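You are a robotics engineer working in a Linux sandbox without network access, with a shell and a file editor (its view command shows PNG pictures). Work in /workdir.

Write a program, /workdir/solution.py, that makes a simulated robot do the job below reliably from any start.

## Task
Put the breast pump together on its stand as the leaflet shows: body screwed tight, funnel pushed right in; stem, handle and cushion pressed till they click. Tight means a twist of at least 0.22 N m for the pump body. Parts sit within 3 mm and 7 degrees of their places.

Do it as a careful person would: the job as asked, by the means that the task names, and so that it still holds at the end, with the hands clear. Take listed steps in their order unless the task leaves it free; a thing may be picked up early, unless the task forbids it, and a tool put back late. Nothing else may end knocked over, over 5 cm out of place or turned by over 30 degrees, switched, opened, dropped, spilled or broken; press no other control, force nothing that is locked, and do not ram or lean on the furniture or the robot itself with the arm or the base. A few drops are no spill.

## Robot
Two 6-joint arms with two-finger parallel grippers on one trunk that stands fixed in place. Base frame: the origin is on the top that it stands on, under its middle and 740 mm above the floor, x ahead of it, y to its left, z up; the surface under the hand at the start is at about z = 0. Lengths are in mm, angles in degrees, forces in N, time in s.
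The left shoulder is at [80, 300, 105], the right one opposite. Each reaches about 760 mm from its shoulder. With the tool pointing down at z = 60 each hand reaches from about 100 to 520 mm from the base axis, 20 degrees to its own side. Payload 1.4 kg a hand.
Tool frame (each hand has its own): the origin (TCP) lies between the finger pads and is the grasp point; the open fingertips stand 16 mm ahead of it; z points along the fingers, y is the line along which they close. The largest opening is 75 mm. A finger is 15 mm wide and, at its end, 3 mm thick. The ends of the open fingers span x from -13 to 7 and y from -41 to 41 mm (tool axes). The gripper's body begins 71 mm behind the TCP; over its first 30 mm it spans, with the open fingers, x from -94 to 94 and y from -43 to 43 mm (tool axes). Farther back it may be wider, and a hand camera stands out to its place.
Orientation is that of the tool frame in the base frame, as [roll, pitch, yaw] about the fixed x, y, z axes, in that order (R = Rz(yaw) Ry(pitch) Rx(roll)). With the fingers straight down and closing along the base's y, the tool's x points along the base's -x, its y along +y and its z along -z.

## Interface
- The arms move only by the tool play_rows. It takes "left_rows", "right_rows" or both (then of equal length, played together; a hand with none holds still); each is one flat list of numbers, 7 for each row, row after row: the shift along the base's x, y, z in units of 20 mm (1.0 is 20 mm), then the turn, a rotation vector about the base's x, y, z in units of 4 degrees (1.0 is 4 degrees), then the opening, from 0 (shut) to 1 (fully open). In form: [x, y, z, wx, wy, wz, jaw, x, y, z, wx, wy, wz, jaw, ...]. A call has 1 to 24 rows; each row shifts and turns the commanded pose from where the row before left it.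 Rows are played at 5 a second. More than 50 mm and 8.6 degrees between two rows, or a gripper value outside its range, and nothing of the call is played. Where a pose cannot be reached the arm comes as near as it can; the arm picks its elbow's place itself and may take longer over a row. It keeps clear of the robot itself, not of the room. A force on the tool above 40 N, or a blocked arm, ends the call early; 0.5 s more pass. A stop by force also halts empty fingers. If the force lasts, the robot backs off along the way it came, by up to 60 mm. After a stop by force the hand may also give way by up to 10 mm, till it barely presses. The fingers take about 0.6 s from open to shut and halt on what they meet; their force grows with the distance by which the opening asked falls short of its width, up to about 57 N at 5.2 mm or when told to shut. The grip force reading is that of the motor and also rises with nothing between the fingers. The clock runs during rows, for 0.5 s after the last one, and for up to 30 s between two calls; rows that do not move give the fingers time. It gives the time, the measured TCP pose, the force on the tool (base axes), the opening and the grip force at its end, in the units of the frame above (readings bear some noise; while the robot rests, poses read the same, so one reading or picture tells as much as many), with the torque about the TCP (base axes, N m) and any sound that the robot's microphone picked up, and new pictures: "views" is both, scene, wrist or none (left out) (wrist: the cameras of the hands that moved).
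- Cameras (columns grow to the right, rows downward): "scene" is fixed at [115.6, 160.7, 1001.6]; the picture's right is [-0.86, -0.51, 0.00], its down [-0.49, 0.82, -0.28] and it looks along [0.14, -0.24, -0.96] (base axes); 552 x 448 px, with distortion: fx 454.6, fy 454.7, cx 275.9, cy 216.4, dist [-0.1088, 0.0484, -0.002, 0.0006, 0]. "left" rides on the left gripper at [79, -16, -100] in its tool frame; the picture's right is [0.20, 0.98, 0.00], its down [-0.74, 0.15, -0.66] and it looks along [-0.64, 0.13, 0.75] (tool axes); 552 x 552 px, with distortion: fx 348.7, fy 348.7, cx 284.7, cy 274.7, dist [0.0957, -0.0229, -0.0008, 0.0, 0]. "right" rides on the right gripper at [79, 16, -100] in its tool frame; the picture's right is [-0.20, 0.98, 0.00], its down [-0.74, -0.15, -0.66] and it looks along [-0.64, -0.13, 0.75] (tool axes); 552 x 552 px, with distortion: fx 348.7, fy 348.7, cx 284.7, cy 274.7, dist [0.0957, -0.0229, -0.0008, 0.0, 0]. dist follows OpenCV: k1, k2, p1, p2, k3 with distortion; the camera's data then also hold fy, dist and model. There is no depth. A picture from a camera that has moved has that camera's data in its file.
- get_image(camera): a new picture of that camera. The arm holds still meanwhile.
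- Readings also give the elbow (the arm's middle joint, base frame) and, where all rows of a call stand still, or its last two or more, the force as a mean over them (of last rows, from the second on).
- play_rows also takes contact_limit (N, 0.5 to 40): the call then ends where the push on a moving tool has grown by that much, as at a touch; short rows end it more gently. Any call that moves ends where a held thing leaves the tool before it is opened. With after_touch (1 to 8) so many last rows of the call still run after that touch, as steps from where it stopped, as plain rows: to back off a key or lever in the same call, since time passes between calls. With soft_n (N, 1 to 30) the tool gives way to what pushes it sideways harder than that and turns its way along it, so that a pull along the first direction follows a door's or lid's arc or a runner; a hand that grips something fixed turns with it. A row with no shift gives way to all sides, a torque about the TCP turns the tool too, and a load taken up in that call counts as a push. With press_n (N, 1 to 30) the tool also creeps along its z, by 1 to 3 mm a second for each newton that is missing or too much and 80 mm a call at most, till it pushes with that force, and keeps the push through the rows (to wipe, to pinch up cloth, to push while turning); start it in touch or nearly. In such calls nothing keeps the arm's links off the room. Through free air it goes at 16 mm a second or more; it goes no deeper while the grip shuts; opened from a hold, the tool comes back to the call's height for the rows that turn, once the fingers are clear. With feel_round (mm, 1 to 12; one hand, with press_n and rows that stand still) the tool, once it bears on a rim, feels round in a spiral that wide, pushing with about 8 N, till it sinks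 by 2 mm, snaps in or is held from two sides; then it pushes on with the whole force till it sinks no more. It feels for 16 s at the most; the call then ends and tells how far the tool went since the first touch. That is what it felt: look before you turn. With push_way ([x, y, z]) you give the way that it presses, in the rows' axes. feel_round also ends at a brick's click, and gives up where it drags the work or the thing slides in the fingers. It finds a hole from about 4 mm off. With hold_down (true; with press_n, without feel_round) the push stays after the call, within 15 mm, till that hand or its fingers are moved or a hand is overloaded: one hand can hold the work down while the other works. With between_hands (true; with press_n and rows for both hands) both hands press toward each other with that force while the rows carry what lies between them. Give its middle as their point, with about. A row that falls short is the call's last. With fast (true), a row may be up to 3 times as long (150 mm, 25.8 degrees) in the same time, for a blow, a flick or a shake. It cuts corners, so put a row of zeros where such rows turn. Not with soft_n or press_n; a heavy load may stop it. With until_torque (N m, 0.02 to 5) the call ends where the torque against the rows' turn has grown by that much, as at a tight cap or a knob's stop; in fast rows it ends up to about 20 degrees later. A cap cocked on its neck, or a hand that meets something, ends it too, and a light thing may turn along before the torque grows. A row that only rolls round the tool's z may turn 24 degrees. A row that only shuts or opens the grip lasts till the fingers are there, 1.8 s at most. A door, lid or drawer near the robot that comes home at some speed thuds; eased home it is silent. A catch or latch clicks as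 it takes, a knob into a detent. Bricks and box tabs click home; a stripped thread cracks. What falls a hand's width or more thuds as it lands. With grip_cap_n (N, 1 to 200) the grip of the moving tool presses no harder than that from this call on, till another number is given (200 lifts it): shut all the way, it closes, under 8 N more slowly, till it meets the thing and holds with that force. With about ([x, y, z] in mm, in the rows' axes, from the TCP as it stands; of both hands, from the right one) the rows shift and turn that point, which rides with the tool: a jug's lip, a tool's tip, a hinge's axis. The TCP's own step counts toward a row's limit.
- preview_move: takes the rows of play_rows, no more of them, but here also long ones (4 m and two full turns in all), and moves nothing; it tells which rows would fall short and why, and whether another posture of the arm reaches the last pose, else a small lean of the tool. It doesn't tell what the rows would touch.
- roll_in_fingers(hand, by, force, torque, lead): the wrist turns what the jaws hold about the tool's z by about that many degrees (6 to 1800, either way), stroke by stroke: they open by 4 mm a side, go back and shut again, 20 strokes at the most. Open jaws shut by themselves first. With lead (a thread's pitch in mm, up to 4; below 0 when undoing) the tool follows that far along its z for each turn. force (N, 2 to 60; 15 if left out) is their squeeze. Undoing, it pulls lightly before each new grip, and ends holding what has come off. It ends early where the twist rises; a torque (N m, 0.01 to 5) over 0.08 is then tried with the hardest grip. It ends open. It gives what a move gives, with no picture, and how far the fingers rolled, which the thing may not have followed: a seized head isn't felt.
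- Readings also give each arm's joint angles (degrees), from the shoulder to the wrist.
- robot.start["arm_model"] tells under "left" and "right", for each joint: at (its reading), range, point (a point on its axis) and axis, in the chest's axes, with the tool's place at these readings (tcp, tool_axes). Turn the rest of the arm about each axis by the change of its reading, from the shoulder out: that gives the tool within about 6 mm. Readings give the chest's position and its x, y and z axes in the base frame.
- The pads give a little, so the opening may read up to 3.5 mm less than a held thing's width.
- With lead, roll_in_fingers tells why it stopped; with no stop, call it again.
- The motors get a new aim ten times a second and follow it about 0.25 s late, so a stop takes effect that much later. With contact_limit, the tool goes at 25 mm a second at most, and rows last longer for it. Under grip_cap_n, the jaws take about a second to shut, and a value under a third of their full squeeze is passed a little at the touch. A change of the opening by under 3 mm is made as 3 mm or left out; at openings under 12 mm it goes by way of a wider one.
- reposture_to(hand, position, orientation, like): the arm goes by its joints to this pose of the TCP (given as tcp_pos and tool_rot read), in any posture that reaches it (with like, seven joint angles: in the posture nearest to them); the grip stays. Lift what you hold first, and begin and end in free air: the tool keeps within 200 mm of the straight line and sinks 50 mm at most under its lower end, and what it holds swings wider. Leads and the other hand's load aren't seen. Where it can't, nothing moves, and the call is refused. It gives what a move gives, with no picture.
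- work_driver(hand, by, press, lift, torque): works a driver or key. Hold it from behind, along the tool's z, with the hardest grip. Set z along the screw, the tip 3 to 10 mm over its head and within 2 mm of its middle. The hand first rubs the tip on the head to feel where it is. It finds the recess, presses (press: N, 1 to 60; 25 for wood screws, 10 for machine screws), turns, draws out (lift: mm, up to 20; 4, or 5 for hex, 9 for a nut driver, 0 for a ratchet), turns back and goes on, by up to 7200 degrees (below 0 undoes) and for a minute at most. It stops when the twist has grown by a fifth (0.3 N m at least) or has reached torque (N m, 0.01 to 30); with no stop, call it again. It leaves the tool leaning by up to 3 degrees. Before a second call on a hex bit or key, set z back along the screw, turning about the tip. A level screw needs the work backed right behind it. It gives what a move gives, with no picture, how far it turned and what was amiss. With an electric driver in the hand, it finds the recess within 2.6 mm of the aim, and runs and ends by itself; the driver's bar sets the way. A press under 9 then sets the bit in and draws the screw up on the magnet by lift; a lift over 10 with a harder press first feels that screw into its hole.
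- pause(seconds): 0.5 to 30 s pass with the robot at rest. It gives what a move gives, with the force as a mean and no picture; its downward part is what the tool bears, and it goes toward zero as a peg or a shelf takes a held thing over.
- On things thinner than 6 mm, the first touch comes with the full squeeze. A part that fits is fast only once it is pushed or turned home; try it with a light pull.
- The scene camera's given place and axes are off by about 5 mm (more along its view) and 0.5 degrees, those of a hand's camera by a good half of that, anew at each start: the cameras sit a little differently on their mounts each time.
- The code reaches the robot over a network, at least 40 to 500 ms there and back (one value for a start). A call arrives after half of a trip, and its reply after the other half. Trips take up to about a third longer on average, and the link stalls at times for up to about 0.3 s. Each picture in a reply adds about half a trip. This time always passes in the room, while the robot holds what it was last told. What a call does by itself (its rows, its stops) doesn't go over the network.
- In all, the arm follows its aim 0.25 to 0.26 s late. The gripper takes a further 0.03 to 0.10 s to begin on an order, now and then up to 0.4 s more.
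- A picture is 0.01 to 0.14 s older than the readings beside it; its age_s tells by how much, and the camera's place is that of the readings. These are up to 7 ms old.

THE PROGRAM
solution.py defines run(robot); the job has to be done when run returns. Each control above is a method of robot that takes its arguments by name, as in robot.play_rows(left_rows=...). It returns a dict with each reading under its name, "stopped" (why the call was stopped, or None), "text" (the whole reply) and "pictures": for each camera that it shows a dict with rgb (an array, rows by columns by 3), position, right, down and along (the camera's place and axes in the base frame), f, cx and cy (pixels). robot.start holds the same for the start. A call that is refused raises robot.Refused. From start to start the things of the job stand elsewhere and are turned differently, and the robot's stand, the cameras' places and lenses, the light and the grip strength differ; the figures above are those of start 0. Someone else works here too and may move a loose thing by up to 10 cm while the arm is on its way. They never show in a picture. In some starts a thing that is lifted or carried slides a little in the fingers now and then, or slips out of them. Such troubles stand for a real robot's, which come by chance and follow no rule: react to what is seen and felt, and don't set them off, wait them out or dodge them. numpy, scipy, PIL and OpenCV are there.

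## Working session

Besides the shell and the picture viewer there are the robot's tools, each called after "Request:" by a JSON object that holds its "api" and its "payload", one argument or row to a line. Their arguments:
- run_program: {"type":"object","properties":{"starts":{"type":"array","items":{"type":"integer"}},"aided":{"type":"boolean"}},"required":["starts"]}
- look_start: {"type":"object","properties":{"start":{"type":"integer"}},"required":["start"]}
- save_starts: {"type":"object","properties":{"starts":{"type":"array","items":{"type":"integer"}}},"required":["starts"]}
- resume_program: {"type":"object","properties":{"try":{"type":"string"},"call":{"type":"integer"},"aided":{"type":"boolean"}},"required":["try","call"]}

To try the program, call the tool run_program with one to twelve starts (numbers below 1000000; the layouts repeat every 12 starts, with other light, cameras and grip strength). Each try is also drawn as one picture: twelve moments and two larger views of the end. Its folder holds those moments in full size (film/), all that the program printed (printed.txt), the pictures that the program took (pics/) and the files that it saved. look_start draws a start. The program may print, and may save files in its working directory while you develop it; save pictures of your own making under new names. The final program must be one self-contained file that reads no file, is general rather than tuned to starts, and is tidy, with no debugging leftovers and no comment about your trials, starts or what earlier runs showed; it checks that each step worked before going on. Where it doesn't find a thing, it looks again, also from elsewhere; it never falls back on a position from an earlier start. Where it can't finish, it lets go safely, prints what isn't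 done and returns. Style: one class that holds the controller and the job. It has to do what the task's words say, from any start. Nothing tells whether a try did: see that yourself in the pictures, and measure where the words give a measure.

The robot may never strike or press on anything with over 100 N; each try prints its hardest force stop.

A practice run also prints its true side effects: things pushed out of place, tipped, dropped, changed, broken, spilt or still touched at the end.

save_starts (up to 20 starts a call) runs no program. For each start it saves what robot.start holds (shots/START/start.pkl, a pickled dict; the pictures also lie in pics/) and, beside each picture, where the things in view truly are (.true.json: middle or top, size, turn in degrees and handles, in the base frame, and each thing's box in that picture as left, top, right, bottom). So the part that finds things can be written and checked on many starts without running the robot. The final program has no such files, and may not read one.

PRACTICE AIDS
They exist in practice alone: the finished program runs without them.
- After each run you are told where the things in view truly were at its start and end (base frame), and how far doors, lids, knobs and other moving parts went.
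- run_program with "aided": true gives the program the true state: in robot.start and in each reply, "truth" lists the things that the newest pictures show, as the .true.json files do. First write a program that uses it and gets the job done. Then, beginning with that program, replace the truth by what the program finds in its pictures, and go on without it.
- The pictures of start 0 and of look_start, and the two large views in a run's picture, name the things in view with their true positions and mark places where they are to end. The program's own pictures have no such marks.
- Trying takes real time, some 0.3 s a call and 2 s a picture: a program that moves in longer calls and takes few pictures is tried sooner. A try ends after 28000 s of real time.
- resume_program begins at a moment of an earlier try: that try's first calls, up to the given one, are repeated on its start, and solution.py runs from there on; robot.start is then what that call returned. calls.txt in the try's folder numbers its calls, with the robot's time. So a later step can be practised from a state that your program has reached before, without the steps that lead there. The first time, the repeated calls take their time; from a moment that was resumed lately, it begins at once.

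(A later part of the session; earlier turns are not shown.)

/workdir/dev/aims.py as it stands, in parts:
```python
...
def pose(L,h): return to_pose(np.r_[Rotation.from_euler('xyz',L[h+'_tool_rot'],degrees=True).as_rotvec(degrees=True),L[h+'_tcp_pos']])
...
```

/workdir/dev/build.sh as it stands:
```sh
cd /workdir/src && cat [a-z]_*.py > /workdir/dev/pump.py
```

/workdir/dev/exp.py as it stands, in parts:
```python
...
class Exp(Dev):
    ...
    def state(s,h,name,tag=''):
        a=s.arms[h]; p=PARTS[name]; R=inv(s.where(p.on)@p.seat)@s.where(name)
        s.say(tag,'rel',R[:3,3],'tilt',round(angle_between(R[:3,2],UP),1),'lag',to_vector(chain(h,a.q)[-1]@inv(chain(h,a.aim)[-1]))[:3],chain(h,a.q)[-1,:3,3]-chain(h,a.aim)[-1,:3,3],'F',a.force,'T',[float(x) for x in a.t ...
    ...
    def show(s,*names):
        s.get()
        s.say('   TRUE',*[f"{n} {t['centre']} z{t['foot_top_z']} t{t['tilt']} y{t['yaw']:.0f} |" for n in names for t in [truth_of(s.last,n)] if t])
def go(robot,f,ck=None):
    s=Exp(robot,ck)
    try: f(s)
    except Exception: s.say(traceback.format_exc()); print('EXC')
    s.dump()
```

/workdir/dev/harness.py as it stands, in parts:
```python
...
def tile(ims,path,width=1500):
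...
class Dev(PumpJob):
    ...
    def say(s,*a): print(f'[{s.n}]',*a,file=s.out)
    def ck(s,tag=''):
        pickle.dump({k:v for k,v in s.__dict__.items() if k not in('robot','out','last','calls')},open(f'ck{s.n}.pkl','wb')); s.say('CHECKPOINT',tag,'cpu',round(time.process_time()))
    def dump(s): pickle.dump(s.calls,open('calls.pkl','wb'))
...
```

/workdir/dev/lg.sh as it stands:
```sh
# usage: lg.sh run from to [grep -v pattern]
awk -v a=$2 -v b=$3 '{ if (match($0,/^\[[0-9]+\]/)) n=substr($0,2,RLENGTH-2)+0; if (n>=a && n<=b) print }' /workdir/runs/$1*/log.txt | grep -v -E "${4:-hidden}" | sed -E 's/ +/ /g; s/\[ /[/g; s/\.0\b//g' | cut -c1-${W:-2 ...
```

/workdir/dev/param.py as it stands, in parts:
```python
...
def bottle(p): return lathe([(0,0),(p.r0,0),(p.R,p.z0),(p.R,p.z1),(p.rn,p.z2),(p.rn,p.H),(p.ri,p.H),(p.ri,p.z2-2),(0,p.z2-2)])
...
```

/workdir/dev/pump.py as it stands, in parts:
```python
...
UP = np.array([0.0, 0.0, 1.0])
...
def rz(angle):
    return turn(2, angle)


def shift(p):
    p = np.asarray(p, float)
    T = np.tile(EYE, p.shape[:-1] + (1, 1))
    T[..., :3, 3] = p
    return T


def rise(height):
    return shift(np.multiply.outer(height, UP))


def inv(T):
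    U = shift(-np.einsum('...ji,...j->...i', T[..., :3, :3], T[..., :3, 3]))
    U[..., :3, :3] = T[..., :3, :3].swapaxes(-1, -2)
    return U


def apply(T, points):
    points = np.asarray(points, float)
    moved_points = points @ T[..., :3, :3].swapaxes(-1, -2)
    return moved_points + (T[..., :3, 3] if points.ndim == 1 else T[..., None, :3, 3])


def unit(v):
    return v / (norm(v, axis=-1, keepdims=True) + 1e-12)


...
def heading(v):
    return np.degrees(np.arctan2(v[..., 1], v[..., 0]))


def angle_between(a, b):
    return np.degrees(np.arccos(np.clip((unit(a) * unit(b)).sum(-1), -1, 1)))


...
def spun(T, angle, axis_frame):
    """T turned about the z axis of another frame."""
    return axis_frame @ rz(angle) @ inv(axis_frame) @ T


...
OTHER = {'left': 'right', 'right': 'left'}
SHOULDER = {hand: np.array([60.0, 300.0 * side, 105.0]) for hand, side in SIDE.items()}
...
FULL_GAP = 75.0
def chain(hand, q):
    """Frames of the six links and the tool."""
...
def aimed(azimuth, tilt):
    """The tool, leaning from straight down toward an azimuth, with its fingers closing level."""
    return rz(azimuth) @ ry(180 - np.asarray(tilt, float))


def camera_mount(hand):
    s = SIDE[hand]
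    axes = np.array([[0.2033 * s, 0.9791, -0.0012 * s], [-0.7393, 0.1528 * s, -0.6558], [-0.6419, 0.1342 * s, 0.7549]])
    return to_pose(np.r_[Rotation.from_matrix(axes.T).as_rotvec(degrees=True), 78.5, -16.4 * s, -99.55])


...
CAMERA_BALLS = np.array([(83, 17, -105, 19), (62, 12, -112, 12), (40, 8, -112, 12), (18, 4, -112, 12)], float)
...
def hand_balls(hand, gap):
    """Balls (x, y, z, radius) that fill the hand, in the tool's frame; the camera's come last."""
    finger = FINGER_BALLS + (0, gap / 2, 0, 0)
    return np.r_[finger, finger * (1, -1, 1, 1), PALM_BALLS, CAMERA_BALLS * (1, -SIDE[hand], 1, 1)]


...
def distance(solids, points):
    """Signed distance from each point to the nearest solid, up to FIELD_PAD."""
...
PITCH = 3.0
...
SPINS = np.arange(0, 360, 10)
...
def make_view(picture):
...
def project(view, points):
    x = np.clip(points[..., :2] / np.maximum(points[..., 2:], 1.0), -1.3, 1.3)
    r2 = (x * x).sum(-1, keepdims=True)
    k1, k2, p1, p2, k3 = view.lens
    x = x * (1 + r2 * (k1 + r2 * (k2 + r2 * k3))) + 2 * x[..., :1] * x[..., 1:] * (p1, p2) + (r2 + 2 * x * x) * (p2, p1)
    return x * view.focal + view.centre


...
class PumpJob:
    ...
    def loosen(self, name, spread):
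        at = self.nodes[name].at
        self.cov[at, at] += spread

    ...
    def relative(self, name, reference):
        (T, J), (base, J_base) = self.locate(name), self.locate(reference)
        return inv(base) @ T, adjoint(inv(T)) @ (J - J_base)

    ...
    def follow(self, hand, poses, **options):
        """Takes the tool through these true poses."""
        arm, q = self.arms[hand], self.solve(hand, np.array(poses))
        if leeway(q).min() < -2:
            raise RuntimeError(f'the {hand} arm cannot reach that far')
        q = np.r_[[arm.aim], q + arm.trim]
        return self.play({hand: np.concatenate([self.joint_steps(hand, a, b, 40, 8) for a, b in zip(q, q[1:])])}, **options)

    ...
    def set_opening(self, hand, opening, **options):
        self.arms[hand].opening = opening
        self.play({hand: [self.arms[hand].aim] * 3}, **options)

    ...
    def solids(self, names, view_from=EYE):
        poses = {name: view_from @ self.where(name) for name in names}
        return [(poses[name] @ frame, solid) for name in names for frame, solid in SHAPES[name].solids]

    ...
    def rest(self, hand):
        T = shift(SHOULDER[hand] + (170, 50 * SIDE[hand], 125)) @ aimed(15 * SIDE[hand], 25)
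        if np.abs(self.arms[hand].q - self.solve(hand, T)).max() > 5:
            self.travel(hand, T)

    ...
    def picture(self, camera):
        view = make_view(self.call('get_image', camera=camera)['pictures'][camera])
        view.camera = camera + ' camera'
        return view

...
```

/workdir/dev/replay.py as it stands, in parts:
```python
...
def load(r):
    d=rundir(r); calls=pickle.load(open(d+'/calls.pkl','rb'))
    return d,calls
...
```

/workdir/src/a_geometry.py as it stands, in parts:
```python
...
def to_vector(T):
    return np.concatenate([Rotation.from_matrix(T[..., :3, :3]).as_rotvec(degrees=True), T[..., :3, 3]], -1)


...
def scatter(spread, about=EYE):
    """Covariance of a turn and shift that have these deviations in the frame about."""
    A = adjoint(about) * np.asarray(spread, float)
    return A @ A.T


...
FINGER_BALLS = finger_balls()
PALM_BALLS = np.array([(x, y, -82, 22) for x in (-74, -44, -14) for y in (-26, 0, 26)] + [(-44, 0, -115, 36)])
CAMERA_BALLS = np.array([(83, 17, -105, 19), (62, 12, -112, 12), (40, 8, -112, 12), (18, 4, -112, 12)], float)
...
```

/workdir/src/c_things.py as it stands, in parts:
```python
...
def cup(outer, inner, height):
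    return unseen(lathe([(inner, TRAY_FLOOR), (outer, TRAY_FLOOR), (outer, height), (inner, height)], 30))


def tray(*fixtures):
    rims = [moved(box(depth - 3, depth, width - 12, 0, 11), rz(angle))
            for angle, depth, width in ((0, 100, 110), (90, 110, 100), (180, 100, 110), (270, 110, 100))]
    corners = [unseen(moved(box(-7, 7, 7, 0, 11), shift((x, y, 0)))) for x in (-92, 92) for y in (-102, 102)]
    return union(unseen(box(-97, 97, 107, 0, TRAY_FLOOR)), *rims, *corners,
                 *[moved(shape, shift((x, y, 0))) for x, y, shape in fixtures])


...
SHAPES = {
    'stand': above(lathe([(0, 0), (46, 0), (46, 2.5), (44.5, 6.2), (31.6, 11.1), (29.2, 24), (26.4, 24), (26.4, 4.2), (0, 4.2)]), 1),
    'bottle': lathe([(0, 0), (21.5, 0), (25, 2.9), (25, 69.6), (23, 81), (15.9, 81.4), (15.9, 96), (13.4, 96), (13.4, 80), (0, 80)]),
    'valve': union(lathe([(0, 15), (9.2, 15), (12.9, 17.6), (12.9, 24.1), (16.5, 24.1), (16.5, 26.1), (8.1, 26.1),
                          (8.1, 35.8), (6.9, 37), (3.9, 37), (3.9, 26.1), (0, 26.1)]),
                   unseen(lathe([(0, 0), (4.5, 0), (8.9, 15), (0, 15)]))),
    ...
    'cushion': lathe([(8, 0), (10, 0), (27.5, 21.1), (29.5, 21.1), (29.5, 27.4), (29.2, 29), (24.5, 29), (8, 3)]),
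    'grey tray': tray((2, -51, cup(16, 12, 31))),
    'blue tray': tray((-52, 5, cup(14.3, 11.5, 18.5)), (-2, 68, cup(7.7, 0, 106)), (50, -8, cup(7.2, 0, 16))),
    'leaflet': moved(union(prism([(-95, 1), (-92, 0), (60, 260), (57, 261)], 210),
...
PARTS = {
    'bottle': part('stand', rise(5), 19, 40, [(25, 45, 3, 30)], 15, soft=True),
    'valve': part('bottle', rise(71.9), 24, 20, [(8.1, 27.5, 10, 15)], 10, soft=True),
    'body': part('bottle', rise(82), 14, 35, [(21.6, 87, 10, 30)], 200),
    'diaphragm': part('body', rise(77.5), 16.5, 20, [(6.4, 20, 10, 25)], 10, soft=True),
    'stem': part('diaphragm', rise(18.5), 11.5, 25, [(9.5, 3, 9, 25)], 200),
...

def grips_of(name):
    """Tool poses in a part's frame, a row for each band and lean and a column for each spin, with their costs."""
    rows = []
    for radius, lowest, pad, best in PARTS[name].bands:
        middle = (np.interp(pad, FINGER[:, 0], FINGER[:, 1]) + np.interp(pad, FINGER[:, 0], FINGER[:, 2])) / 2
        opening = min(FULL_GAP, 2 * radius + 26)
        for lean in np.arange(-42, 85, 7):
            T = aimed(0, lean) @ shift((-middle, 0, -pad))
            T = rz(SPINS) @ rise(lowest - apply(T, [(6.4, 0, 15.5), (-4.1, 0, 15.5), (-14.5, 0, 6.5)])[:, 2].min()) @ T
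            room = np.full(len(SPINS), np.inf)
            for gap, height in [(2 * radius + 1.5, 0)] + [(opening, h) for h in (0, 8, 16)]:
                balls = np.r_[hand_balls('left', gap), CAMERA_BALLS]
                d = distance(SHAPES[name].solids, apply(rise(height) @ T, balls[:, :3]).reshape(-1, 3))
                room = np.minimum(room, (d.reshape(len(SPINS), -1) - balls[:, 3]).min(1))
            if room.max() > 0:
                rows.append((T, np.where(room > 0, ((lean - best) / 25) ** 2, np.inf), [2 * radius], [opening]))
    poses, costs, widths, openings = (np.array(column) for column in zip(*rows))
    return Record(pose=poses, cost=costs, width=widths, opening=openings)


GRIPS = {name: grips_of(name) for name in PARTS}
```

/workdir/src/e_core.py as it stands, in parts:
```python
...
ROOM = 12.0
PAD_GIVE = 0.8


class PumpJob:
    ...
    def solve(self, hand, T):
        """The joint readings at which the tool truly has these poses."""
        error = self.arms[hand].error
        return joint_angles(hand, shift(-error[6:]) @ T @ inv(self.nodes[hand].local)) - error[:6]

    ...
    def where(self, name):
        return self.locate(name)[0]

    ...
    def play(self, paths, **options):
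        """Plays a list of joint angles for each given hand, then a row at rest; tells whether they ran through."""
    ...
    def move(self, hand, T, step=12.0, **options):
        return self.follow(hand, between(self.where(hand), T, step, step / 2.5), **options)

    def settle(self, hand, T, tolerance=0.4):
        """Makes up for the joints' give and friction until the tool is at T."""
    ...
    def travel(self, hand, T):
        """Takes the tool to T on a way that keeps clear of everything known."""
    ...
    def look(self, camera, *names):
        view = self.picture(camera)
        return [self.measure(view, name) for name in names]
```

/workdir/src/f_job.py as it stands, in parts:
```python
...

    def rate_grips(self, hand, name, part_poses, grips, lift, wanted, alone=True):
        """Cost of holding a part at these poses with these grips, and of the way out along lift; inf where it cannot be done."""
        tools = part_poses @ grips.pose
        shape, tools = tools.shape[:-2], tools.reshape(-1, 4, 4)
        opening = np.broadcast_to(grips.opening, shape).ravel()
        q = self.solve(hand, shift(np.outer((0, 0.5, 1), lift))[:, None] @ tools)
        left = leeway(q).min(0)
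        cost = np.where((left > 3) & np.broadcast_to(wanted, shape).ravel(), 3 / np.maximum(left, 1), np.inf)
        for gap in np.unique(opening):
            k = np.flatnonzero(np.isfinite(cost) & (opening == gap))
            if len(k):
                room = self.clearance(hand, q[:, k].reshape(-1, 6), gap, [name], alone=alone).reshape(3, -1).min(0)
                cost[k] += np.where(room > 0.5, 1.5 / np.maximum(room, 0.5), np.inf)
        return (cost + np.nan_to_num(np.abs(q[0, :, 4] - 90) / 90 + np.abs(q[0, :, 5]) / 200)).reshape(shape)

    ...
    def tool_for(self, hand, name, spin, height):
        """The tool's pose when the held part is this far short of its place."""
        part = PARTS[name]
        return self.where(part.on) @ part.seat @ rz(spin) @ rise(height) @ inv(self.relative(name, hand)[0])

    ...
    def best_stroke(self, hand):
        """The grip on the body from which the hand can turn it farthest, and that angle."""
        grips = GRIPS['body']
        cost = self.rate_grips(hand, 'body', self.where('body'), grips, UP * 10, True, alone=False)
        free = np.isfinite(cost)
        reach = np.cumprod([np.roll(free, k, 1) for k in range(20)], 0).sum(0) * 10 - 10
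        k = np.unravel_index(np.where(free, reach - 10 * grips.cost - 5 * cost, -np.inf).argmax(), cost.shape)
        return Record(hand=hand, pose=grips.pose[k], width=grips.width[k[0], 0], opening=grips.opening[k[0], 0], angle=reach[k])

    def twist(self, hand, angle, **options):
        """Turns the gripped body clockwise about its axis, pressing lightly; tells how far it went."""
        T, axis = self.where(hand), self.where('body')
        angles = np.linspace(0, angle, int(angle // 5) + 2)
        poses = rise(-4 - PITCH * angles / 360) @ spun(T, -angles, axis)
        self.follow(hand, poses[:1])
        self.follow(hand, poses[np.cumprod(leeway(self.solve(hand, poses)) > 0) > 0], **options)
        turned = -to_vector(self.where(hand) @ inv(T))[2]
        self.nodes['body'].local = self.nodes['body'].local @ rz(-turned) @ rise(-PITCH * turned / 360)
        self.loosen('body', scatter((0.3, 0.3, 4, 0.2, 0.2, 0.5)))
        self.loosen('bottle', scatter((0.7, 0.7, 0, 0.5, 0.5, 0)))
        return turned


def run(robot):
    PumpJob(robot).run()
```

View /workdir/pics/m.png

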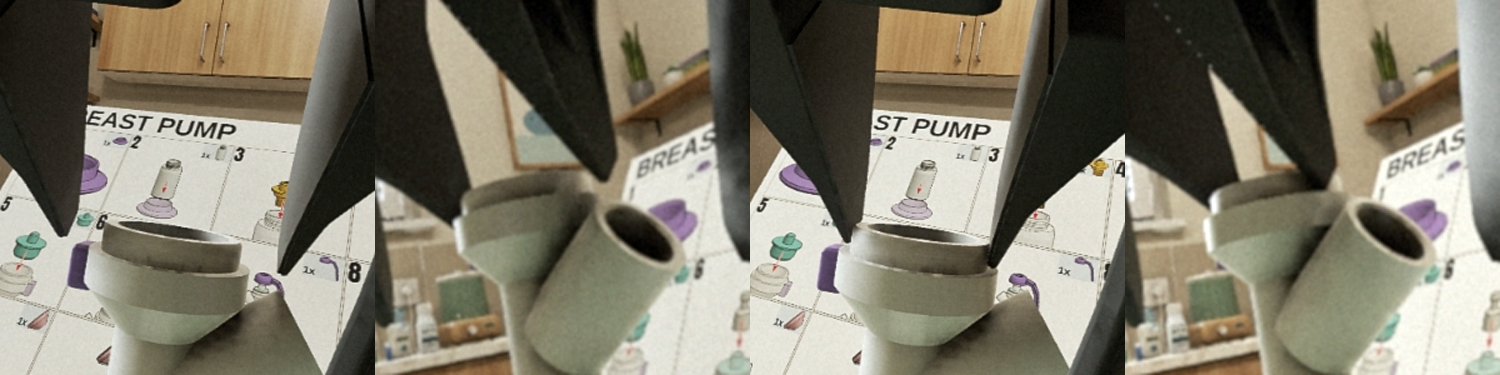

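```bash
cd /workdir; python - <<'E'
p='src/c_things.py'; s=open(p).read()
s=s.replace("'body': part('bottle', rise(82), 14, 35, [(21.6, 87, 10, 30)], 200),","'body': part('bottle', rise(83), 14, 35, [(24.8, 72, 7, 35)], 200),")
s=s.replace('''def grips_of(name):''','''def grips_of(name, bands):''').replace("in PARTS[name].bands:","in bands:")
s=s.replace('''            for gap, height in [(2 * radius + 1.5, 0)] + [(opening, h) for h in (0, 8, 16)]:
                balls = np.r_[hand_balls('left', gap), CAMERA_BALLS]
                d = distance(SHAPES[name].solids, apply(rise(height) @ T, balls[:, :3]).reshape(-1, 3))''','''            for gap, height in [(2 * radius + 2, 0), (2 * radius + 2, -2)] + [(opening, h) for h in (0, 8, 16)]:
                balls = np.r_[hand_balls('left', gap), CAMERA_BALLS]
                d = distance(SHAPES[name].solids, apply(rise(height * (height > 0 or name == 'body')) @ T, balls[:, :3]).reshape(-1, 3))''')
s=s.replace("GRIPS = {name: grips_of(name) for name in PARTS}","""GRIPS = {name: grips_of(name, part.bands) for name, part in PARTS.items()}
HOLDS = {'bottle': grips_of('bottle', [(25, lowest, 8, 70) for lowest in (35, 48, 61)]),
         'body': grips_of('body', [(21.6, 1, 8, 70)])}""")
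open(p,'w').write(s)
p='src/f_job.py'; s=open(p).read()
s=s.replace('''        q = self.solve(hand, shift(np.outer((0, 0.5, 1), lift))[:, None] @ tools)
''','''        way = -BACK_OFF * tools[:, :3, 2] if lift is None else lift[None]
        q = self.solve(hand, shift(np.multiply.outer((0, 0.5, 1), way)) @ tools)
''')
s=s.replace('''

def run(robot):''','''
    def reach_for(self, name, grip, way):
        """Brings the open hand round a thing, coming in against this way out."""
        hand = grip.hand
        self.arms[hand].opening = grip.opening
        self.travel(hand, shift(way) @ self.where(name) @ grip.pose)
        self.look(hand, name)
        self.move(hand, shift(4 * unit(way)) @ self.where(name) @ grip.pose)
        self.look(hand, name)
        self.settle(hand, self.where(name) @ grip.pose, 0.8)

    def choose_hold(self, hand, name, body_turns=(0,)):
        """The best grip for steadying the pump that stays clear of the body as it turns by these angles."""
        grips, T = HOLDS[name], self.where(name)
        cost = self.rate_grips(hand, name, T, grips, None, np.isfinite(grips.cost), alone=False) + grips.cost
        return cost

    def drive(self, hand, name, spin, holder=None, step=3.0, limit=30.0):
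        """Pushes the held part toward its place in short steps, keeping it lined up, till it clicks or bears firmly."""
        arm, part = self.arms[hand], PARTS[name]
        axis, self.heard = (self.where(part.on) @ part.seat)[:3, 2], ''
        kept = self.arms[holder].q if holder else None
        for _ in range(16):
            height = (inv(self.where(part.on) @ part.seat) @ self.where(name))[2, 3]
            lag = (chain(hand, arm.q)[-1] - chain(hand, arm.aim)[-1])[:3, 3] @ axis
            self.state(hand, name, f'lag {lag:.1f}')
            if 'click' in self.heard or arm.force @ axis > limit or lag > limit / 1.7:
                break
            paths = {hand: [self.solve(hand, self.tool_for(hand, name, spin, height - step)) + arm.aim - arm.q]}
            if holder:
                paths[holder] = [kept + self.arms[holder].aim - self.arms[holder].q]
            self.play(paths)


def run(robot):''')
open(p,'w').write(s)
p='src/e_core.py'; s=open(p).read()
s=s.replace("PAD_GIVE = 0.8\n","PAD_GIVE = 0.8\nBACK_OFF = 45.0\n")
open(p,'w').write(s)
E
sh dev/build.sh
cat > dev/t1.py <<'E'
import sys; sys.path.insert(0,'/workdir/dev')
from exp import *
s=Exp.__new__(Exp); s.__dict__.update(pickle.load(open('/workdir/runs/012_start0/ck278.pkl','rb')))
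g=GRIPS['body']
for r in range(len(g.pose)): print(round(angle_between(g.pose[r,0,:3,2],-UP)),''.join('#' if np.isfinite(c) else '.' for c in g.cost[r]))
b=s.best_stroke('left'); print(b.angle,angle_between(b.pose[:3,2],-UP))
print(s.where('bottle'), heading(s.where('body')[:3,0]))
for n in HOLDS:
  g=HOLDS[n]
  for h in ('right',):
    c=s.choose_hold(h,n)
    for r in range(len(g.pose)):
        if np.isfinite(c[r]).any(): print(n,h,round(angle_between(g.pose[r,0,:3,2],-UP)),g.pose[r,0,2,3].round(),[(int(heading((s.where(n)@g.pose[r,k])[:3,2])),round(float(c[r,k]),1)) for k in np.flatnonzero(np.isfinite(c[r]))])
E
python dev/t1.py
```

```text
42 #####...........#####...........####
35 #####...........#####...........####
28 #####..........#######..........####
21 #####.........#########.........####
14 #####........###########........####
7 #####........###########........####
0 #####........###########........####
7 #####........###########........####
14 ######.......###########.......#####
21 ######.......###########.......#####
28 ######.......###########.......#####
35 ######.......###########.......#####
42 #######......###########......######
49 #######......###########......######
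56 ######.......###########.......#####
63 #####.........#########.........####
70 #####.........#########.........####
77 ####..........#########..........###
84 ###...........#########...........##
80 49.00000000009963
[[ -0.6   0.8   0.  408.3]
 [ -0.8  -0.6   0.  -46.3]
 [  0.   -0.    1.    6.1]
 [  0.    0.    0.    1. ]] 105.1068341800565
bottle right 70 59.0 [(-34, 2.0), (-24, 1.6)]
bottle right 70 72.0 [(-34, 2.6), (-24, 1.5), (46, 1.8), (66, 2.8)]
bottle right 77 71.0 [(-23, 3.2), (66, 1.3), (76, 1.5), (86, 1.9), (96, 2.3)]
body right 77 11.0 [(-25, 1.7), (95, 2.3)]
body right 84 9.0 [(-24, 2.3), (-14, 2.1), (85, 1.6), (95, 2.3)]
```

```bash
cd /workdir; python - <<'E'
p='src/f_job.py'; s=open(p).read()
a=s.index("    def choose_hold"); b=s.index("    def drive")
s=s[:a]+'''    def choose_hold(self, hand, name, ignore=()):
        """The best grip for steadying the pump by one of its parts."""
        grips = HOLDS[name]
        cost = self.rate_grips(hand, name, self.where(name), grips, None, np.isfinite(grips.cost), ignore=ignore) + grips.cost
        ways = (self.where(name) @ grips.pose)[..., :3, 2]
        cost += 3 * np.maximum(0, ways[..., :2] @ unit((self.where(name)[:3, 3] - SHOULDER[OTHER[hand]])[:2]))
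        k = np.unravel_index(cost.argmin(), cost.shape)
        return Record(cost=cost[k], hand=hand, pose=grips.pose[k], opening=grips.opening[k[0], 0])

    def free_turns(self, hold):
        """For each clockwise turn of the body in SPINS, whether its port is clear of a hand that holds the bottle."""
        balls = hand_balls(hold.hand, FULL_GAP)
        tools = rz(SPINS) @ inv(self.where('body')) @ self.where('bottle') @ hold.pose
        room = distance(SHAPES['body'].solids[1:], apply(tools, balls[:, :3]).reshape(-1, 3)).reshape(len(SPINS), -1)
        return (room - balls[:, 3]).min(1) > 10

    def stroke(self, hand, most, **options):
        """Takes a new grip on the body and turns it clockwise by this angle at most."""
        grip, arm = self.best_stroke(hand), self.arms[hand]
        self.reach_for('body', grip, 20 * UP)
        self.set_opening(hand, 0, grip_cap_n=200)
        self.state(hand, 'body', f'gripped for {grip.angle} {most}')
        turned = self.twist(hand, min(most, grip.angle), **options)
        self.state(hand, 'body', f'turned {turned:.0f}')
        self.follow(hand, [self.where(hand)])
        self.set_opening(hand, grip.opening)
        self.move(hand, rise(20) @ self.where(hand))
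        return turned

'''+s[b:]
s=s.replace("lift, wanted, alone=True):","lift, wanted, alone=True, ignore=()):").replace("gap, [name], alone=alone)","gap, [name, *ignore], alone=alone)")
s=s.replace("rise(-4 - PITCH","rise(-5.5 - PITCH")
s=s.replace("        free = np.isfinite(cost)\n","        free = np.isfinite(cost)\n        cost = cost + grips.cost\n").replace("np.where(free, reach - 10 * grips.cost - 5 * cost, -np.inf).argmax()","(reach - 7 * cost).argmax()")
open(p,'w').write(s)
E
sh dev/build.sh
cat > solution.py <<'E'
import sys; sys.path.insert(0,'/workdir/dev')
from exp import *
def f(s):
    h='left'; o='right'
    hold=s.choose_hold(o,'bottle',['body']); T=s.where('bottle')@hold.pose
    s.say('hold',hold.cost,heading(T[:3,2]),angle_between(T[:3,2],-UP),T[:3,3])
    s.rest(o)
    for k in range(5):
        free=s.free_turns(hold); s.say(''.join('#' if x else '.' for x in free))
        if free[:12].all(): break
        s.stroke(h,10*(np.flatnonzero(free&~np.roll(free,1))[0]+1)); s.look(h,'body'); s.show('bottle','body')
    s.reach_for('bottle',hold,-BACK_OFF*T[:3,2]); s.look(o,'body'); s.set_opening(o,0,grip_cap_n=30); s.state(o,'bottle','holding'); s.show('stand','bottle','body')
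    grip=s.best_stroke(h); s.say('stroke',grip.angle)
    s.reach_for('body',grip,20*UP); s.set_opening(h,0,grip_cap_n=200); s.ck()
    T,axis=s.where(h),s.where('body')
    for b in range(0,grip.angle,10):
        s.follow(h,rise(-2)@spun(T,[-b-5,-b-10],axis)); s.state(h,'body',f'a={b+10}'); s.say('        holder',s.arms[o].force,[float(x) for x in s.arms[o].torque],s.arms[o].aim-s.arms[o].q)
        if b%30==20: s.show('bottle','body')
        if s.arms[h].torque[2]>0.5: break
    s.show('stand','bottle','body'); s.ck()
def run(robot): go(robot,f,'/workdir/runs/012_start0/ck278.pkl')
E
```

```text
(no output)
```

Request:
{"api": "resume_program", "payload": {
  "try": "012_start0",
  "call": 278,
  "aided": true
}}

```text
start 0: the program ran to its end; ended at 492 s after 85 calls; force stops 0; side effects: pump bottle is still touched; pump body is still touched; picture: runs/014_start0/film.png
truly, at the start (base frame, mm): pump stand middle [407.0, -47.0, 12.0], turned -99.0 degrees; milk collecting bottle middle [405.0, 180.0, 52.0], turned -90.0 degrees; duckbill valve middle [316.0, 194.0, 23.0], turned -164.0 degrees; pump diaphragm middle [294.0, -163.0, 15.0], turned -10.0 degrees; pump funnel middle [354.0, -282.0, 39.0], turned -91.0 degrees; pump body middle [395.0, 285.0, 51.0], turned -90.0 degrees; pull stem middle [276.0, -338.0, 21.0], turned -91.0 degrees; pump handle middle [415.0, -355.0, 56.0], turned -91.0 degrees; funnel cushion middle [339.0, -384.0, 19.0], turned -91.0 degrees; blue drying tray middle [348.0, -334.0, 53.0], turned -91.0 degrees; grey drying tray middle [350.0, 240.0, 16.0], turned -90.0 degrees; folded blue t-shirt middle [594.0, 344.0, 30.0], turned 91.0 degrees; folded grey t-shirt middle [598.0, 351.0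, 10.0], turned 89.0 degrees; yellow whale t-shirt middle [604.0, -447.0, 33.0], its own corners (two of the hem, then the upper outer ends) [[692.0, -412.0, 13.0], [610.0, -407.0, 2.0], [527.0, -379.0, 4.0], [639.0, -539.0, 1.0]], the middle of its top edge [523.0, -485.0, 6.0], 21% lying open; breast pump leaflet middle [621.0, 5.0, 133.0], turned -87.0 degrees
truly, at the end (base frame, mm): pump stand middle [407.0, -45.0, 12.0], turned -100.0 degrees; milk collecting bottle middle [409.0, -42.0, 55.0], turned 107.0 degrees; pump diaphragm middle [294.0, -163.0, 15.0], turned -10.0 degrees; pump funnel middle [354.0, -282.0, 39.0], turned -91.0 degrees; pump body middle [405.0, -39.0, 138.0], turned 29.0 degrees; pump handle middle [415.0, -355.0, 56.0], turned -91.0 degrees; funnel cushion middle [339.0, -384.0, 19.0], turned -91.0 degrees; breast pump leaflet middle [621.0, 5.0, 133.0], turned -87.0 degrees; blue drying tray middle [348.0, -334.0, 53.0], turned -91.0 degrees; grey drying tray middle [350.0, 240.0, 16.0], turned -90.0 degrees; folded blue t-shirt middle [594.0, 344.0, 30.0], turned 91.0 degrees; yellow whale t-shirt middle [604.0, -447.0, 33.0], its own corners (two of the hem, then the upper outer ends) [[692.0, -412.0, 13.0], [610.0, -407.0, 2.0], [527.0, -379.0, 4.0], [639.0, -539.0, 1.0]], the middle of its top edge [523.0, -485.0, 6.0], 21% lying open
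EXC
```

```bash
cd /workdir; W=220 sh dev/lg.sh 014 150 500 | grep -v -E "^\[[0-9]+\] (left|right) "
```

```text
[278] hold 0.43302380829861464 46.275092122782915 62.0601063942334 [403.1 -51.6 79.9]
[279] ................#...............#...
[288] gripped for 80 170 rel [-0.3 -0.8 1.4] tilt 0.5 lag [0. -0.1 0.1] [0.9 0.5 -0.5] F [-0.2 0. 0.6] T [0.04, 0.05, 0.02] gap 50.4 57.4
[290] turned 80 rel [-0.3 -0.8 0.7] tilt 0.5 lag [-0.9 -0.2 0.2] [1.1 -1.8 3. ] F [2.4 -0.4 4.9] T [0.13, 0.01, 0.03] gap 50.2 56.9
[295] TRUE bottle [408, -46, 53] z[5, 101] t0 y52 | body [398, -51, 136] z[89, 183] t0 y26 |
[295] ........#...............#...........
[302] gripped for 120 90 rel [-0.3 -0.7 1.3] tilt 0.5 lag [0.2 -0. -0.1] [0.3 -0.4 -1.9] F [0.2 -0.9 0.1] T [0.02, -0.04, 0] gap 48.4 57.3
[304] turned 89 rel [-0.3 -0.8 0.5] tilt 0.5 lag [-0.2 -0.2 0.4] [1.4 -0.1 0.6] F [-6.5 3.2 -2.4] T [0.01, -0.05, 0.11] gap 48.4 57.2
[309] TRUE bottle [407, -46, 53] z[5, 101] t0 y-15 | body [403, -37, 136] z[89, 183] t0 y-64 |
[309] ...............#...................#
[316] gripped for 100 160 rel [-0.3 -0.6 0.8] tilt 0.3 lag [0. 0.2 0.3] [0.6 1. -0.7] F [-1.4 0.8 -1. ] T [-0.04, -0.05, 0] gap 48.1 56.9
[318] turned 100 rel [-0.3 -0.6 -0. ] tilt 0.3 lag [-0.5 0.3 0.3] [-0.6 -1.3 2.9] F [-8. 2.5 1.5] T [-0.03, 0.03, 0.11] gap 48.1 57.1
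[323] TRUE bottle [408, -46, 53] z[5, 101] t0 y-103 | body [418, -43, 136] z[89, 183] t0 y-162 |
[323] .....#...................#..........
[330] gripped for 130 60 rel [-0.3 -0.7 1. ] tilt 0.3 lag [0. 0.3 0.1] [0.6 -1.1 -1.7] F [-1.8 2.6 0.2] T [0, -0.03, 0.02] gap 48.6 56.5
[332] turned 59 rel [-0.3 -0.7 0.5] tilt 0.3 lag [-0.4 -0.7 0.6] [3. -0.7 2.9] F [0.6 -2.5 2.3] T [0.08, 0.11, 0.09] gap 48.6 57.2
[337] TRUE bottle [408, -46, 53] z[5, 101] t0 y-160 | body [416, -53, 136] z[89, 183] t0 y138 |
[337] #..................##..............#
[344] gripped for 110 200 rel [-0.4 -0.7 1.3] tilt 0.4 lag [0.1 -0. 0.2] [1.3 1.1 0.4] F [-1.9 2.8 0.1] T [0.02, -0.11, 0.02] gap 48.4 56.9
[347] turned 109 rel [-0.4 -0.7 0.4] tilt 0.4 lag [-0.6 0.1 0.5] [0.1 0.5 2.8] F [-5.1 2.1 0.1] T [0.17, -0.01, 0.05] gap 48.4 56.9
[352] TRUE bottle [407, -46, 53] z[5, 101] t0 y108 | body [398, -51, 136] z[89, 183] t0 y29 |
[362] holding rel [-0.9 1. 0.6] tilt 1.1 lag [0.5 -1.5 0.3] [3.2 2.4 5.1] F [-0.5 -1.6 1.3] T [0.22, -0.24, 0.09] gap 47.9 28.3
[363] TRUE stand [407, -45, 12] z[0, 24] t0 y-100 | bottle [409, -42, 55] z[4, 106] t6 y107 | body [405, -39, 138] z[87, 190] t6 y29 |
[363] stroke -10
[363] Traceback (most recent call last):
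 File "/workdir/dev/exp.py", line 28, in go
 try: f(s)
 ~^^^
 File "solution.py", line 14, in f
 s.reach_for('body',grip,20*UP); s.set_opening(h,0,grip_cap_n=200); s.ck()
 ~~~~~~~~~~~^^^^^^^^^^^^^^^^^^^
 File "/workdir/dev/pump.py", line 1099, in reach_for
 self.travel(hand, shift(way) @ self.where(name) @ grip.pose)
 ~~~~~~~~~~~^^^^^^^^^^^^^^^^^^^^^^^^^^^^^^^^^^^^^^^^^^^^^^^^^
 File "/workdir/dev/pump.py", line 864, in travel
 raise RuntimeError(f'the {hand} arm cannot reach that far')
RuntimeError: the left arm cannot reach that far
```

```bash
cd /workdir; ls runs/014_start0/pics/*.png | tr '\n' ' '; cat > dev/t1.py <<'E'
import sys,json; sys.path.insert(0,'/workdir/dev')
from exp import *
s=Exp.__new__(Exp); s.__dict__.update(pickle.load(open('/workdir/runs/012_start0/ck278.pkl','rb')))
ims=[]
for f,cam in (('318_right','right'),('319_scene','scene')):
    p=json.load(open(f'runs/012_start0/pics/{f}.json')); p['rgb']=cv2.imread(f'runs/012_start0/pics/{f}.png')[...,::-1]
    v=make_view(p); im=cv2.resize((255*(v.rgb/255.)**.5).astype(np.uint8),None,fx=2,fy=2)
    a=s.arms['left']; c,r=s.balls('left',a.q,a.gap); c=apply(inv(s.where(cam+' camera')),c)
    for x,rr in zip(c,r):
        if rr>11 and x[2]>20: cv2.circle(im,tuple((2*project(v,x)).astype(int)),int(2*rr*v.focal[0]/x[2]),(255,0,0),1)
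    ims.append(im[::-1,::-1][:700,100:1000] if cam!='scene' else im[300:896,200:700])
tile(ims,'pics/m.png')
E
python dev/t1.py
```

```text
runs/014_start0/pics/323_scene.png runs/014_start0/pics/326_left.png runs/014_start0/pics/328_left.png runs/014_start0/pics/340_left.png runs/014_start0/pics/341_scene.png runs/014_start0/pics/344_left.png runs/014_start0/pics/346_left.png runs/014_start0/pics/355_left.png runs/014_start0/pics/356_scene.png runs/014_start0/pics/358_left.png runs/014_start0/pics/360_left.png runs/014_start0/pics/369_left.png runs/014_start0/pics/370_scene.png runs/014_start0/pics/373_left.png runs/014_start0/pics/375_left.png runs/014_start0/pics/383_left.png runs/014_start0/pics/384_scene.png runs/014_start0/pics/386_left.png runs/014_start0/pics/388_left.png runs/014_start0/pics/398_left.png runs/014_start0/pics/399_scene.png runs/014_start0/pics/401_right.png runs/014_start0/pics/403_right.png runs/014_start0/pics/408_right.png runs/014_start0/pics/410_scene.png 
```

View /workdir/pics/m.png

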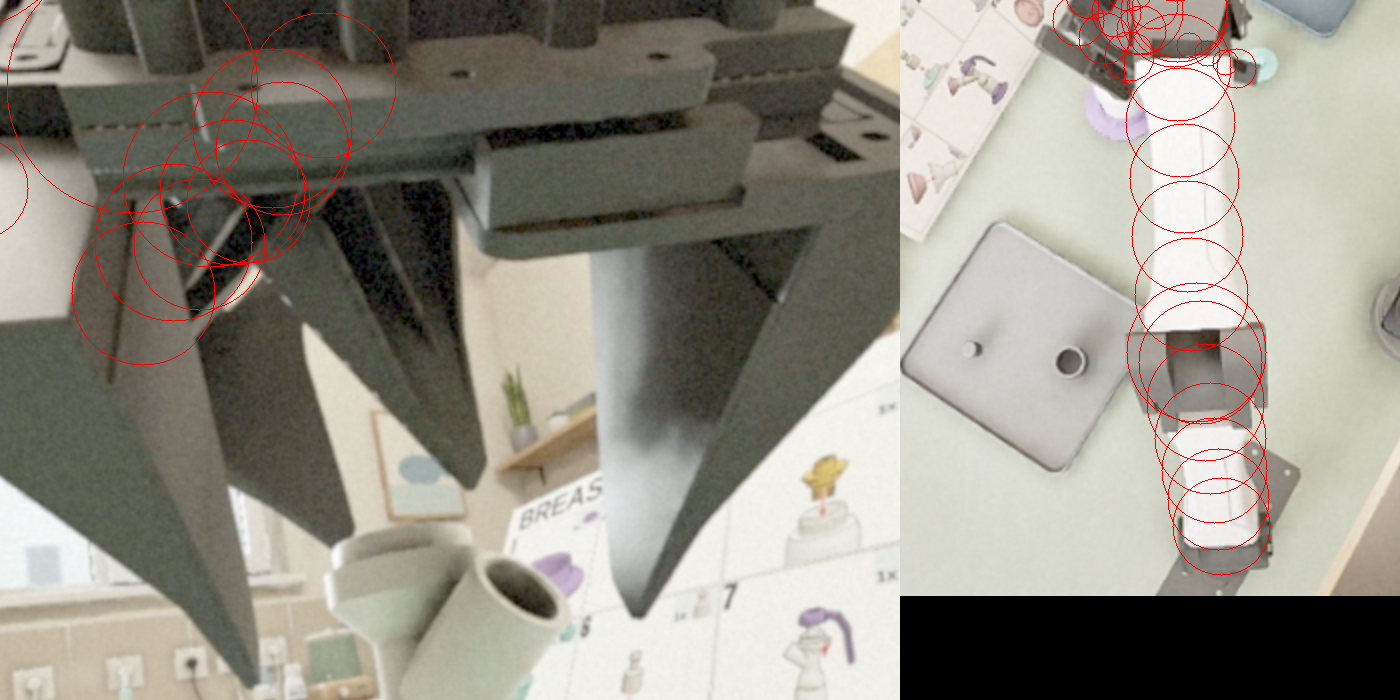

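```bash
cd /workdir; cat > solution.py <<'E'
import sys; sys.path.insert(0,'/workdir/dev')
from exp import *
def f(s):
    h='left'; o='right'; ims=[]
    s.rest(o)
    for k,T in enumerate((shift((380,140,230))@aimed(0,60),shift((330,20,250))@aimed(-90,40))):
        s.travel(h,T)
        mid=apply(T,(-10,0,-70))
        P=shift(mid)@aimed(90,100)@shift(-apply(camera_mount(o),260*unit(np.array([0,-.45,1]))))
        s.travel(o,P)
        v=s.picture(o); a=s.arms[h]
        pickle.dump((v.rgb,v.focal,v.centre,v.lens,s.relative(h,o+' camera')[0],a.gap),open(f'hand{k}.pkl','wb'))
        s.rest(o)
def run(robot): go(robot,f,'/workdir/runs/012_start0/ck278.pkl')
E
```

```text
(no output)
```

Request:
{"api": "resume_program", "payload": {
  "try": "012_start0",
  "call": 278,
  "aided": true
}}

```text
start 0: the program ran to its end; ended at 392 s after 6 calls; force stops 0; side effects: none; picture: runs/015_start0/film.png
truly, at the start (base frame, mm): pump stand middle [407.0, -47.0, 12.0], turned -99.0 degrees; milk collecting bottle middle [405.0, 180.0, 52.0], turned -90.0 degrees; duckbill valve middle [316.0, 194.0, 23.0], turned -164.0 degrees; pump diaphragm middle [294.0, -163.0, 15.0], turned -10.0 degrees; pump funnel middle [354.0, -282.0, 39.0], turned -91.0 degrees; pump body middle [395.0, 285.0, 51.0], turned -90.0 degrees; pull stem middle [276.0, -338.0, 21.0], turned -91.0 degrees; pump handle middle [415.0, -355.0, 56.0], turned -91.0 degrees; funnel cushion middle [339.0, -384.0, 19.0], turned -91.0 degrees; blue drying tray middle [348.0, -334.0, 53.0], turned -91.0 degrees; grey drying tray middle [350.0, 240.0, 16.0], turned -90.0 degrees; folded blue t-shirt middle [594.0, 344.0, 30.0], turned 91.0 degrees; folded grey t-shirt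 middle [598.0, 351.0, 10.0], turned 89.0 degrees; yellow whale t-shirt middle [604.0, -447.0, 33.0], its own corners (two of the hem, then the upper outer ends) [[692.0, -412.0, 13.0], [610.0, -407.0, 2.0], [527.0, -379.0, 4.0], [639.0, -539.0, 1.0]], the middle of its top edge [523.0, -485.0, 6.0], 21% lying open; breast pump leaflet middle [621.0, 5.0, 133.0], turned -87.0 degrees
truly, at the end (base frame, mm): pump diaphragm middle [294.0, -163.0, 15.0], turned -10.0 degrees; pump funnel middle [354.0, -282.0, 39.0], turned -91.0 degrees; pump body middle [409.0, -56.0, 136.0], turned 105.0 degrees; pull stem middle [276.0, -338.0, 21.0], turned -91.0 degrees; pump handle middle [415.0, -355.0, 56.0], turned -91.0 degrees; funnel cushion middle [339.0, -384.0, 19.0], turned -91.0 degrees; blue drying tray middle [348.0, -334.0, 53.0], turned -91.0 degrees; grey drying tray middle [350.0, 240.0, 16.0], turned -90.0 degrees; breast pump leaflet middle [621.0, 5.0, 133.0], turned -87.0 degrees; yellow whale t-shirt middle [604.0, -447.0, 33.0], its own corners (two of the hem, then the upper outer ends) [[692.0, -412.0, 13.0], [610.0, -407.0, 2.0], [527.0, -379.0, 4.0], [639.0, -539.0, 1.0]], the middle of its top edge [523.0, -485.0, 6.0], 21% lying open
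EXC
```

```bash
cd /workdir; W=220 sh dev/lg.sh 015 150 500; cat > dev/t1.py <<'E'
import sys,json,glob; sys.path.insert(0,'/workdir/dev')
from exp import *
ims=[]
for f in sorted(glob.glob('runs/015*/hand*.pkl')):
    rgb,fo,ce,le,C,gap=pickle.load(open(f,'rb')); v=Record(focal=fo,centre=ce,lens=le); Z=2.5
    im=cv2.resize((255*(rgb/255.)**.5).astype(np.uint8),None,fx=Z,fy=Z,interpolation=cv2.INTER_CUBIC)
    b=hand_balls('left',gap)
    for x,rr in zip(apply(C,b[:,:3]),b[:,3]):
        if rr>8 and x[2]>20: cv2.circle(im,tuple((Z*project(v,x)).astype(int)),int(Z*rr*v.focal[0]/x[2]),(255,0,0),1)
    ims.append(im[::-1,::-1][640:1380,330:1070])
tile(ims,'pics/m.png')
E
python dev/t1.py
```

```text
[284] Traceback (most recent call last):
 File "/workdir/dev/exp.py", line 28, in go
 try: f(s)
 ~^^^
 File "solution.py", line 10, in f
 s.travel(o,P)
 ~~~~~~~~^^^^^
 File "/workdir/dev/pump.py", line 864, in travel
 raise RuntimeError(f'the {hand} arm cannot reach that far')
RuntimeError: the right arm cannot reach that far
```

View /workdir/pics/m.png

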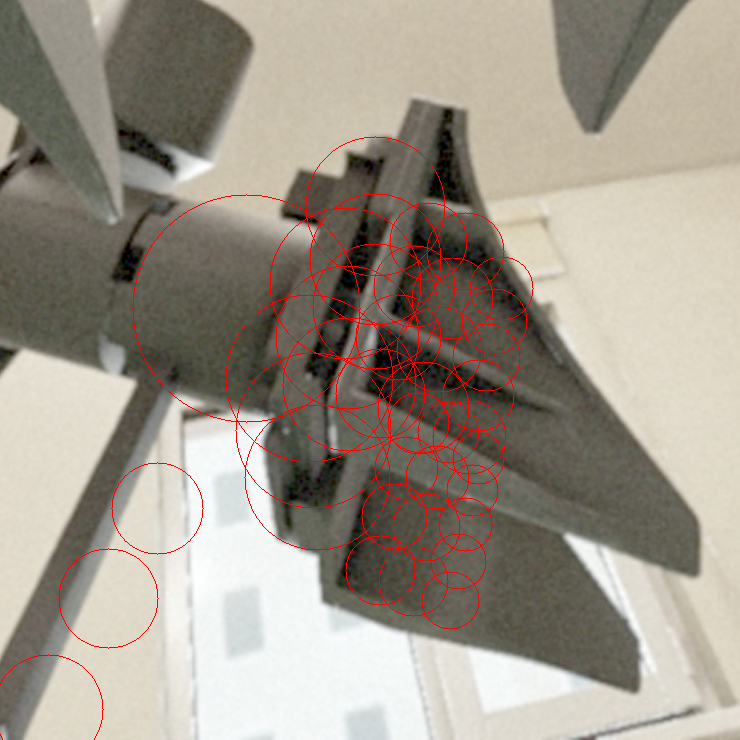

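```bash
cd /workdir; python - <<'E'
p='src/a_geometry.py'; s=open(p).read()
s=s.replace("PALM_BALLS = np.array([(x, y, -82, 22) for x in (-74, -44, -14) for y in (-26, 0, 26)] + [(-44, 0, -115, 36)])",
"""PALM_BALLS = np.array([(x, y, -82, 22) for x in (-70, -42, -14) for y in (-26, 0, 26)] + [(-44, 0, -115, 36)]
                      + [(-85, y, -70, 10.5) for y in np.linspace(-36, 36, 7)])""")
open(p,'w').write(s)
p='src/c_things.py'; s=open(p).read()
s=s.replace("tray((2, -51, cup(16, 12, 31)))","tray((2, -51, cup(16, 12, 31)), (-34, 45, cup(7.2, 0, 18)))").replace("'body': part('bottle', rise(83), 14,","'body': part('bottle', rise(84), 13,")
open(p,'w').write(s)
import json,numpy as np
for k in range(12):
    T={}
    for c in ('scene','left','right'):
        for t in json.load(open(f'shots/{k}/pics/000_{c}.true.json'))['things']: T[t['name'].replace('pump ','').replace('drying ','')]=t
    st=np.array(T['stand']['centre'][:2])
    print(k,'stand',st,'dL',int(np.hypot(*(st-(60,300)))),'dR',int(np.hypot(*(st-(60,-300)))),*[f"{n[:5]} {[int(x) for x in T[n]['centre'][:2]]}" for n in ('grey tray','blue tray','diaphragm','duckbill valve','breast leaflet') if n in T])
E
sh dev/build.sh
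cat > solution.py <<'E'
import sys; sys.path.insert(0,'/workdir/dev')
from exp import *
def f(s):
    h='left'; o='right'; a=s.arms[h]
    s.rest(o)
    for k in range(2):
        grip=s.best_stroke(h); s.say('stroke',grip.angle)
        s.reach_for('body',grip,20*UP); s.set_opening(h,0,grip_cap_n=200); s.ck()
        T,axis=s.where(h),s.where('body'); keep=a.trim
        for z in range(6):
            P=T.copy(); P[2,3]=s.where(h)[2,3]-3; a.trim=a.aim-a.q; s.follow(h,[P]); s.state(h,'body',f'z{z}')
            if a.force[2]>28: break
        for b in range(0,min(80,grip.angle),10):
            s.follow(h,spun(P,[-b-5,-b-10],axis)); s.state(h,'body',f'a={b+10}')
            if b%20==10: s.show('stand','bottle','body')
            if a.torque[2]>0.5: break
        turned = -to_vector(s.where(h) @ inv(T))[2]
        s.nodes['body'].local = s.nodes['body'].local @ rz(-turned); s.loosen('body', scatter((0.3, 0.3, 4, 0.2, 0.2, 0.5))); s.loosen('bottle', scatter((0.7, 0.7, 0, 0.5, 0.5, 0)))
        a.trim=np.zeros(6); s.move(h,s.where(h)); s.state(h,'body','eased'); s.set_opening(h,75); s.move(h,rise(20)@s.where(h)); s.look(h,'body'); s.show('stand','bottle','body'); s.ck()
def run(robot): go(robot,f,'/workdir/runs/012_start0/ck278.pkl')
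E
```

```text
0 stand [407. -47.] dL 490 dR 429 grey  [350, 240] blue  [348, -334] diaph [294, -163] duckb [316, 194] breas [621, 5]
1 stand [341. -38.] dL 439 dR 384 grey  [351, 238] blue  [350, -341] diaph [244, -186] duckb [335, 228] breas [616, -56]
2 stand [357. -36.] dL 448 dR 397 grey  [290, 298] blue  [314, -280] diaph [222, -118] duckb [254, 161] breas [583, -30]
3 stand [223. -57.] dL 392 dR 292 grey  [250, 240] blue  [259, -370] diaph [234, -170] duckb [126, 105] breas [527, -29]
4 stand [298. 152.] dL 280 dR 510 grey  [294, 427] blue  [308, -142] diaph [160, 18] duckb [219, 373] breas [566, 153]
5 stand [390. -48.] dL 479 dR 415 grey  [350, 240] blue  [357, -352] diaph [314, -174] duckb [291, 150] breas [607, -82]
6 stand [307. 202.] dL 265 dR 559 grey  [250, 490] blue  [265, -85] diaph [111, 12] duckb [102, 475] breas [538, 221]
7 stand [265. 183.] dL 236 dR 524 grey  [250, 440] blue  [253, -157] diaph [149, 33] duckb [240, 286] breas [523, 211]
8 stand [305. -36.] dL 415 dR 360 grey  [345, 242] blue  [366, -348] diaph [316, -190] duckb [255, 197] breas [621, -84]
9 stand [313. -48.] dL 430 dR 357 grey  [299, 275] blue  [307, -269] diaph [162, -169] duckb [239, 199] breas [579, -39]
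10 stand [397. 180.] dL 357 dR 586 grey  [340, 440] blue  [350, -120] diaph [206, -13] duckb [311, 335] breas [636, 131]
11 stand [415. 212.] dL 365 dR 623 grey  [350, 440] blue  [361, -173] diaph [218, -12] duckb [299, 247] breas [622, 123]
```

Request:
{"api": "resume_program", "payload": {
  "try": "012_start0",
  "call": 278,
  "aided": true
}}

```text
start 0: the program ran to its end; ended at 438 s after 61 calls; force stops 0; side effects: none; picture: runs/016_start0/film.png
truly, at the start (base frame, mm): pump stand middle [407.0, -47.0, 12.0], turned -99.0 degrees; milk collecting bottle middle [405.0, 180.0, 52.0], turned -90.0 degrees; duckbill valve middle [316.0, 194.0, 23.0], turned -164.0 degrees; pump diaphragm middle [294.0, -163.0, 15.0], turned -10.0 degrees; pump funnel middle [354.0, -282.0, 39.0], turned -91.0 degrees; pump body middle [395.0, 285.0, 51.0], turned -90.0 degrees; pull stem middle [276.0, -338.0, 21.0], turned -91.0 degrees; pump handle middle [415.0, -355.0, 56.0], turned -91.0 degrees; funnel cushion middle [339.0, -384.0, 19.0], turned -91.0 degrees; blue drying tray middle [348.0, -334.0, 53.0], turned -91.0 degrees; grey drying tray middle [350.0, 240.0, 16.0], turned -90.0 degrees; folded blue t-shirt middle [594.0, 344.0, 30.0], turned 91.0 degrees; folded grey t-shirt middle [598.0, 351.0, 10.0], turned 89.0 degrees; yellow whale t-shirt middle [604.0, -447.0, 33.0], its own corners (two of the hem, then the upper outer ends) [[692.0, -412.0, 13.0], [610.0, -407.0, 2.0], [527.0, -379.0, 4.0], [639.0, -539.0, 1.0]], the middle of its top edge [523.0, -485.0, 6.0], 21% lying open; breast pump leaflet middle [621.0, 5.0, 133.0], turned -87.0 degrees
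truly, at the end (base frame, mm): pump stand middle [407.0, -47.0, 12.0], turned -99.0 degrees; milk collecting bottle middle [407.0, -47.0, 53.0], turned 21.0 degrees; pump diaphragm middle [294.0, -163.0, 15.0], turned -10.0 degrees; pump funnel middle [354.0, -282.0, 39.0], turned -91.0 degrees; pump body middle [401.0, -38.0, 136.0], turned -55.0 degrees; pull stem middle [276.0, -338.0, 21.0], turned -91.0 degrees; pump handle middle [415.0, -355.0, 56.0], turned -91.0 degrees; funnel cushion middle [339.0, -384.0, 19.0], turned -91.0 degrees; breast pump leaflet middle [621.0, 5.0, 133.0], turned -87.0 degrees; blue drying tray middle [348.0, -334.0, 53.0], turned -91.0 degrees; grey drying tray middle [350.0, 240.0, 16.0], turned -90.0 degrees; yellow whale t-shirt middle [604.0, -447.0, 33.0], its own corners (two of the hem, then the upper outer ends) [[692.0, -412.0, 13.0], [610.0, -407.0, 2.0], [527.0, -379.0, 4.0], [639.0, -539.0, 1.0]], the middle of its top edge [523.0, -485.0, 6.0], 21% lying open
```

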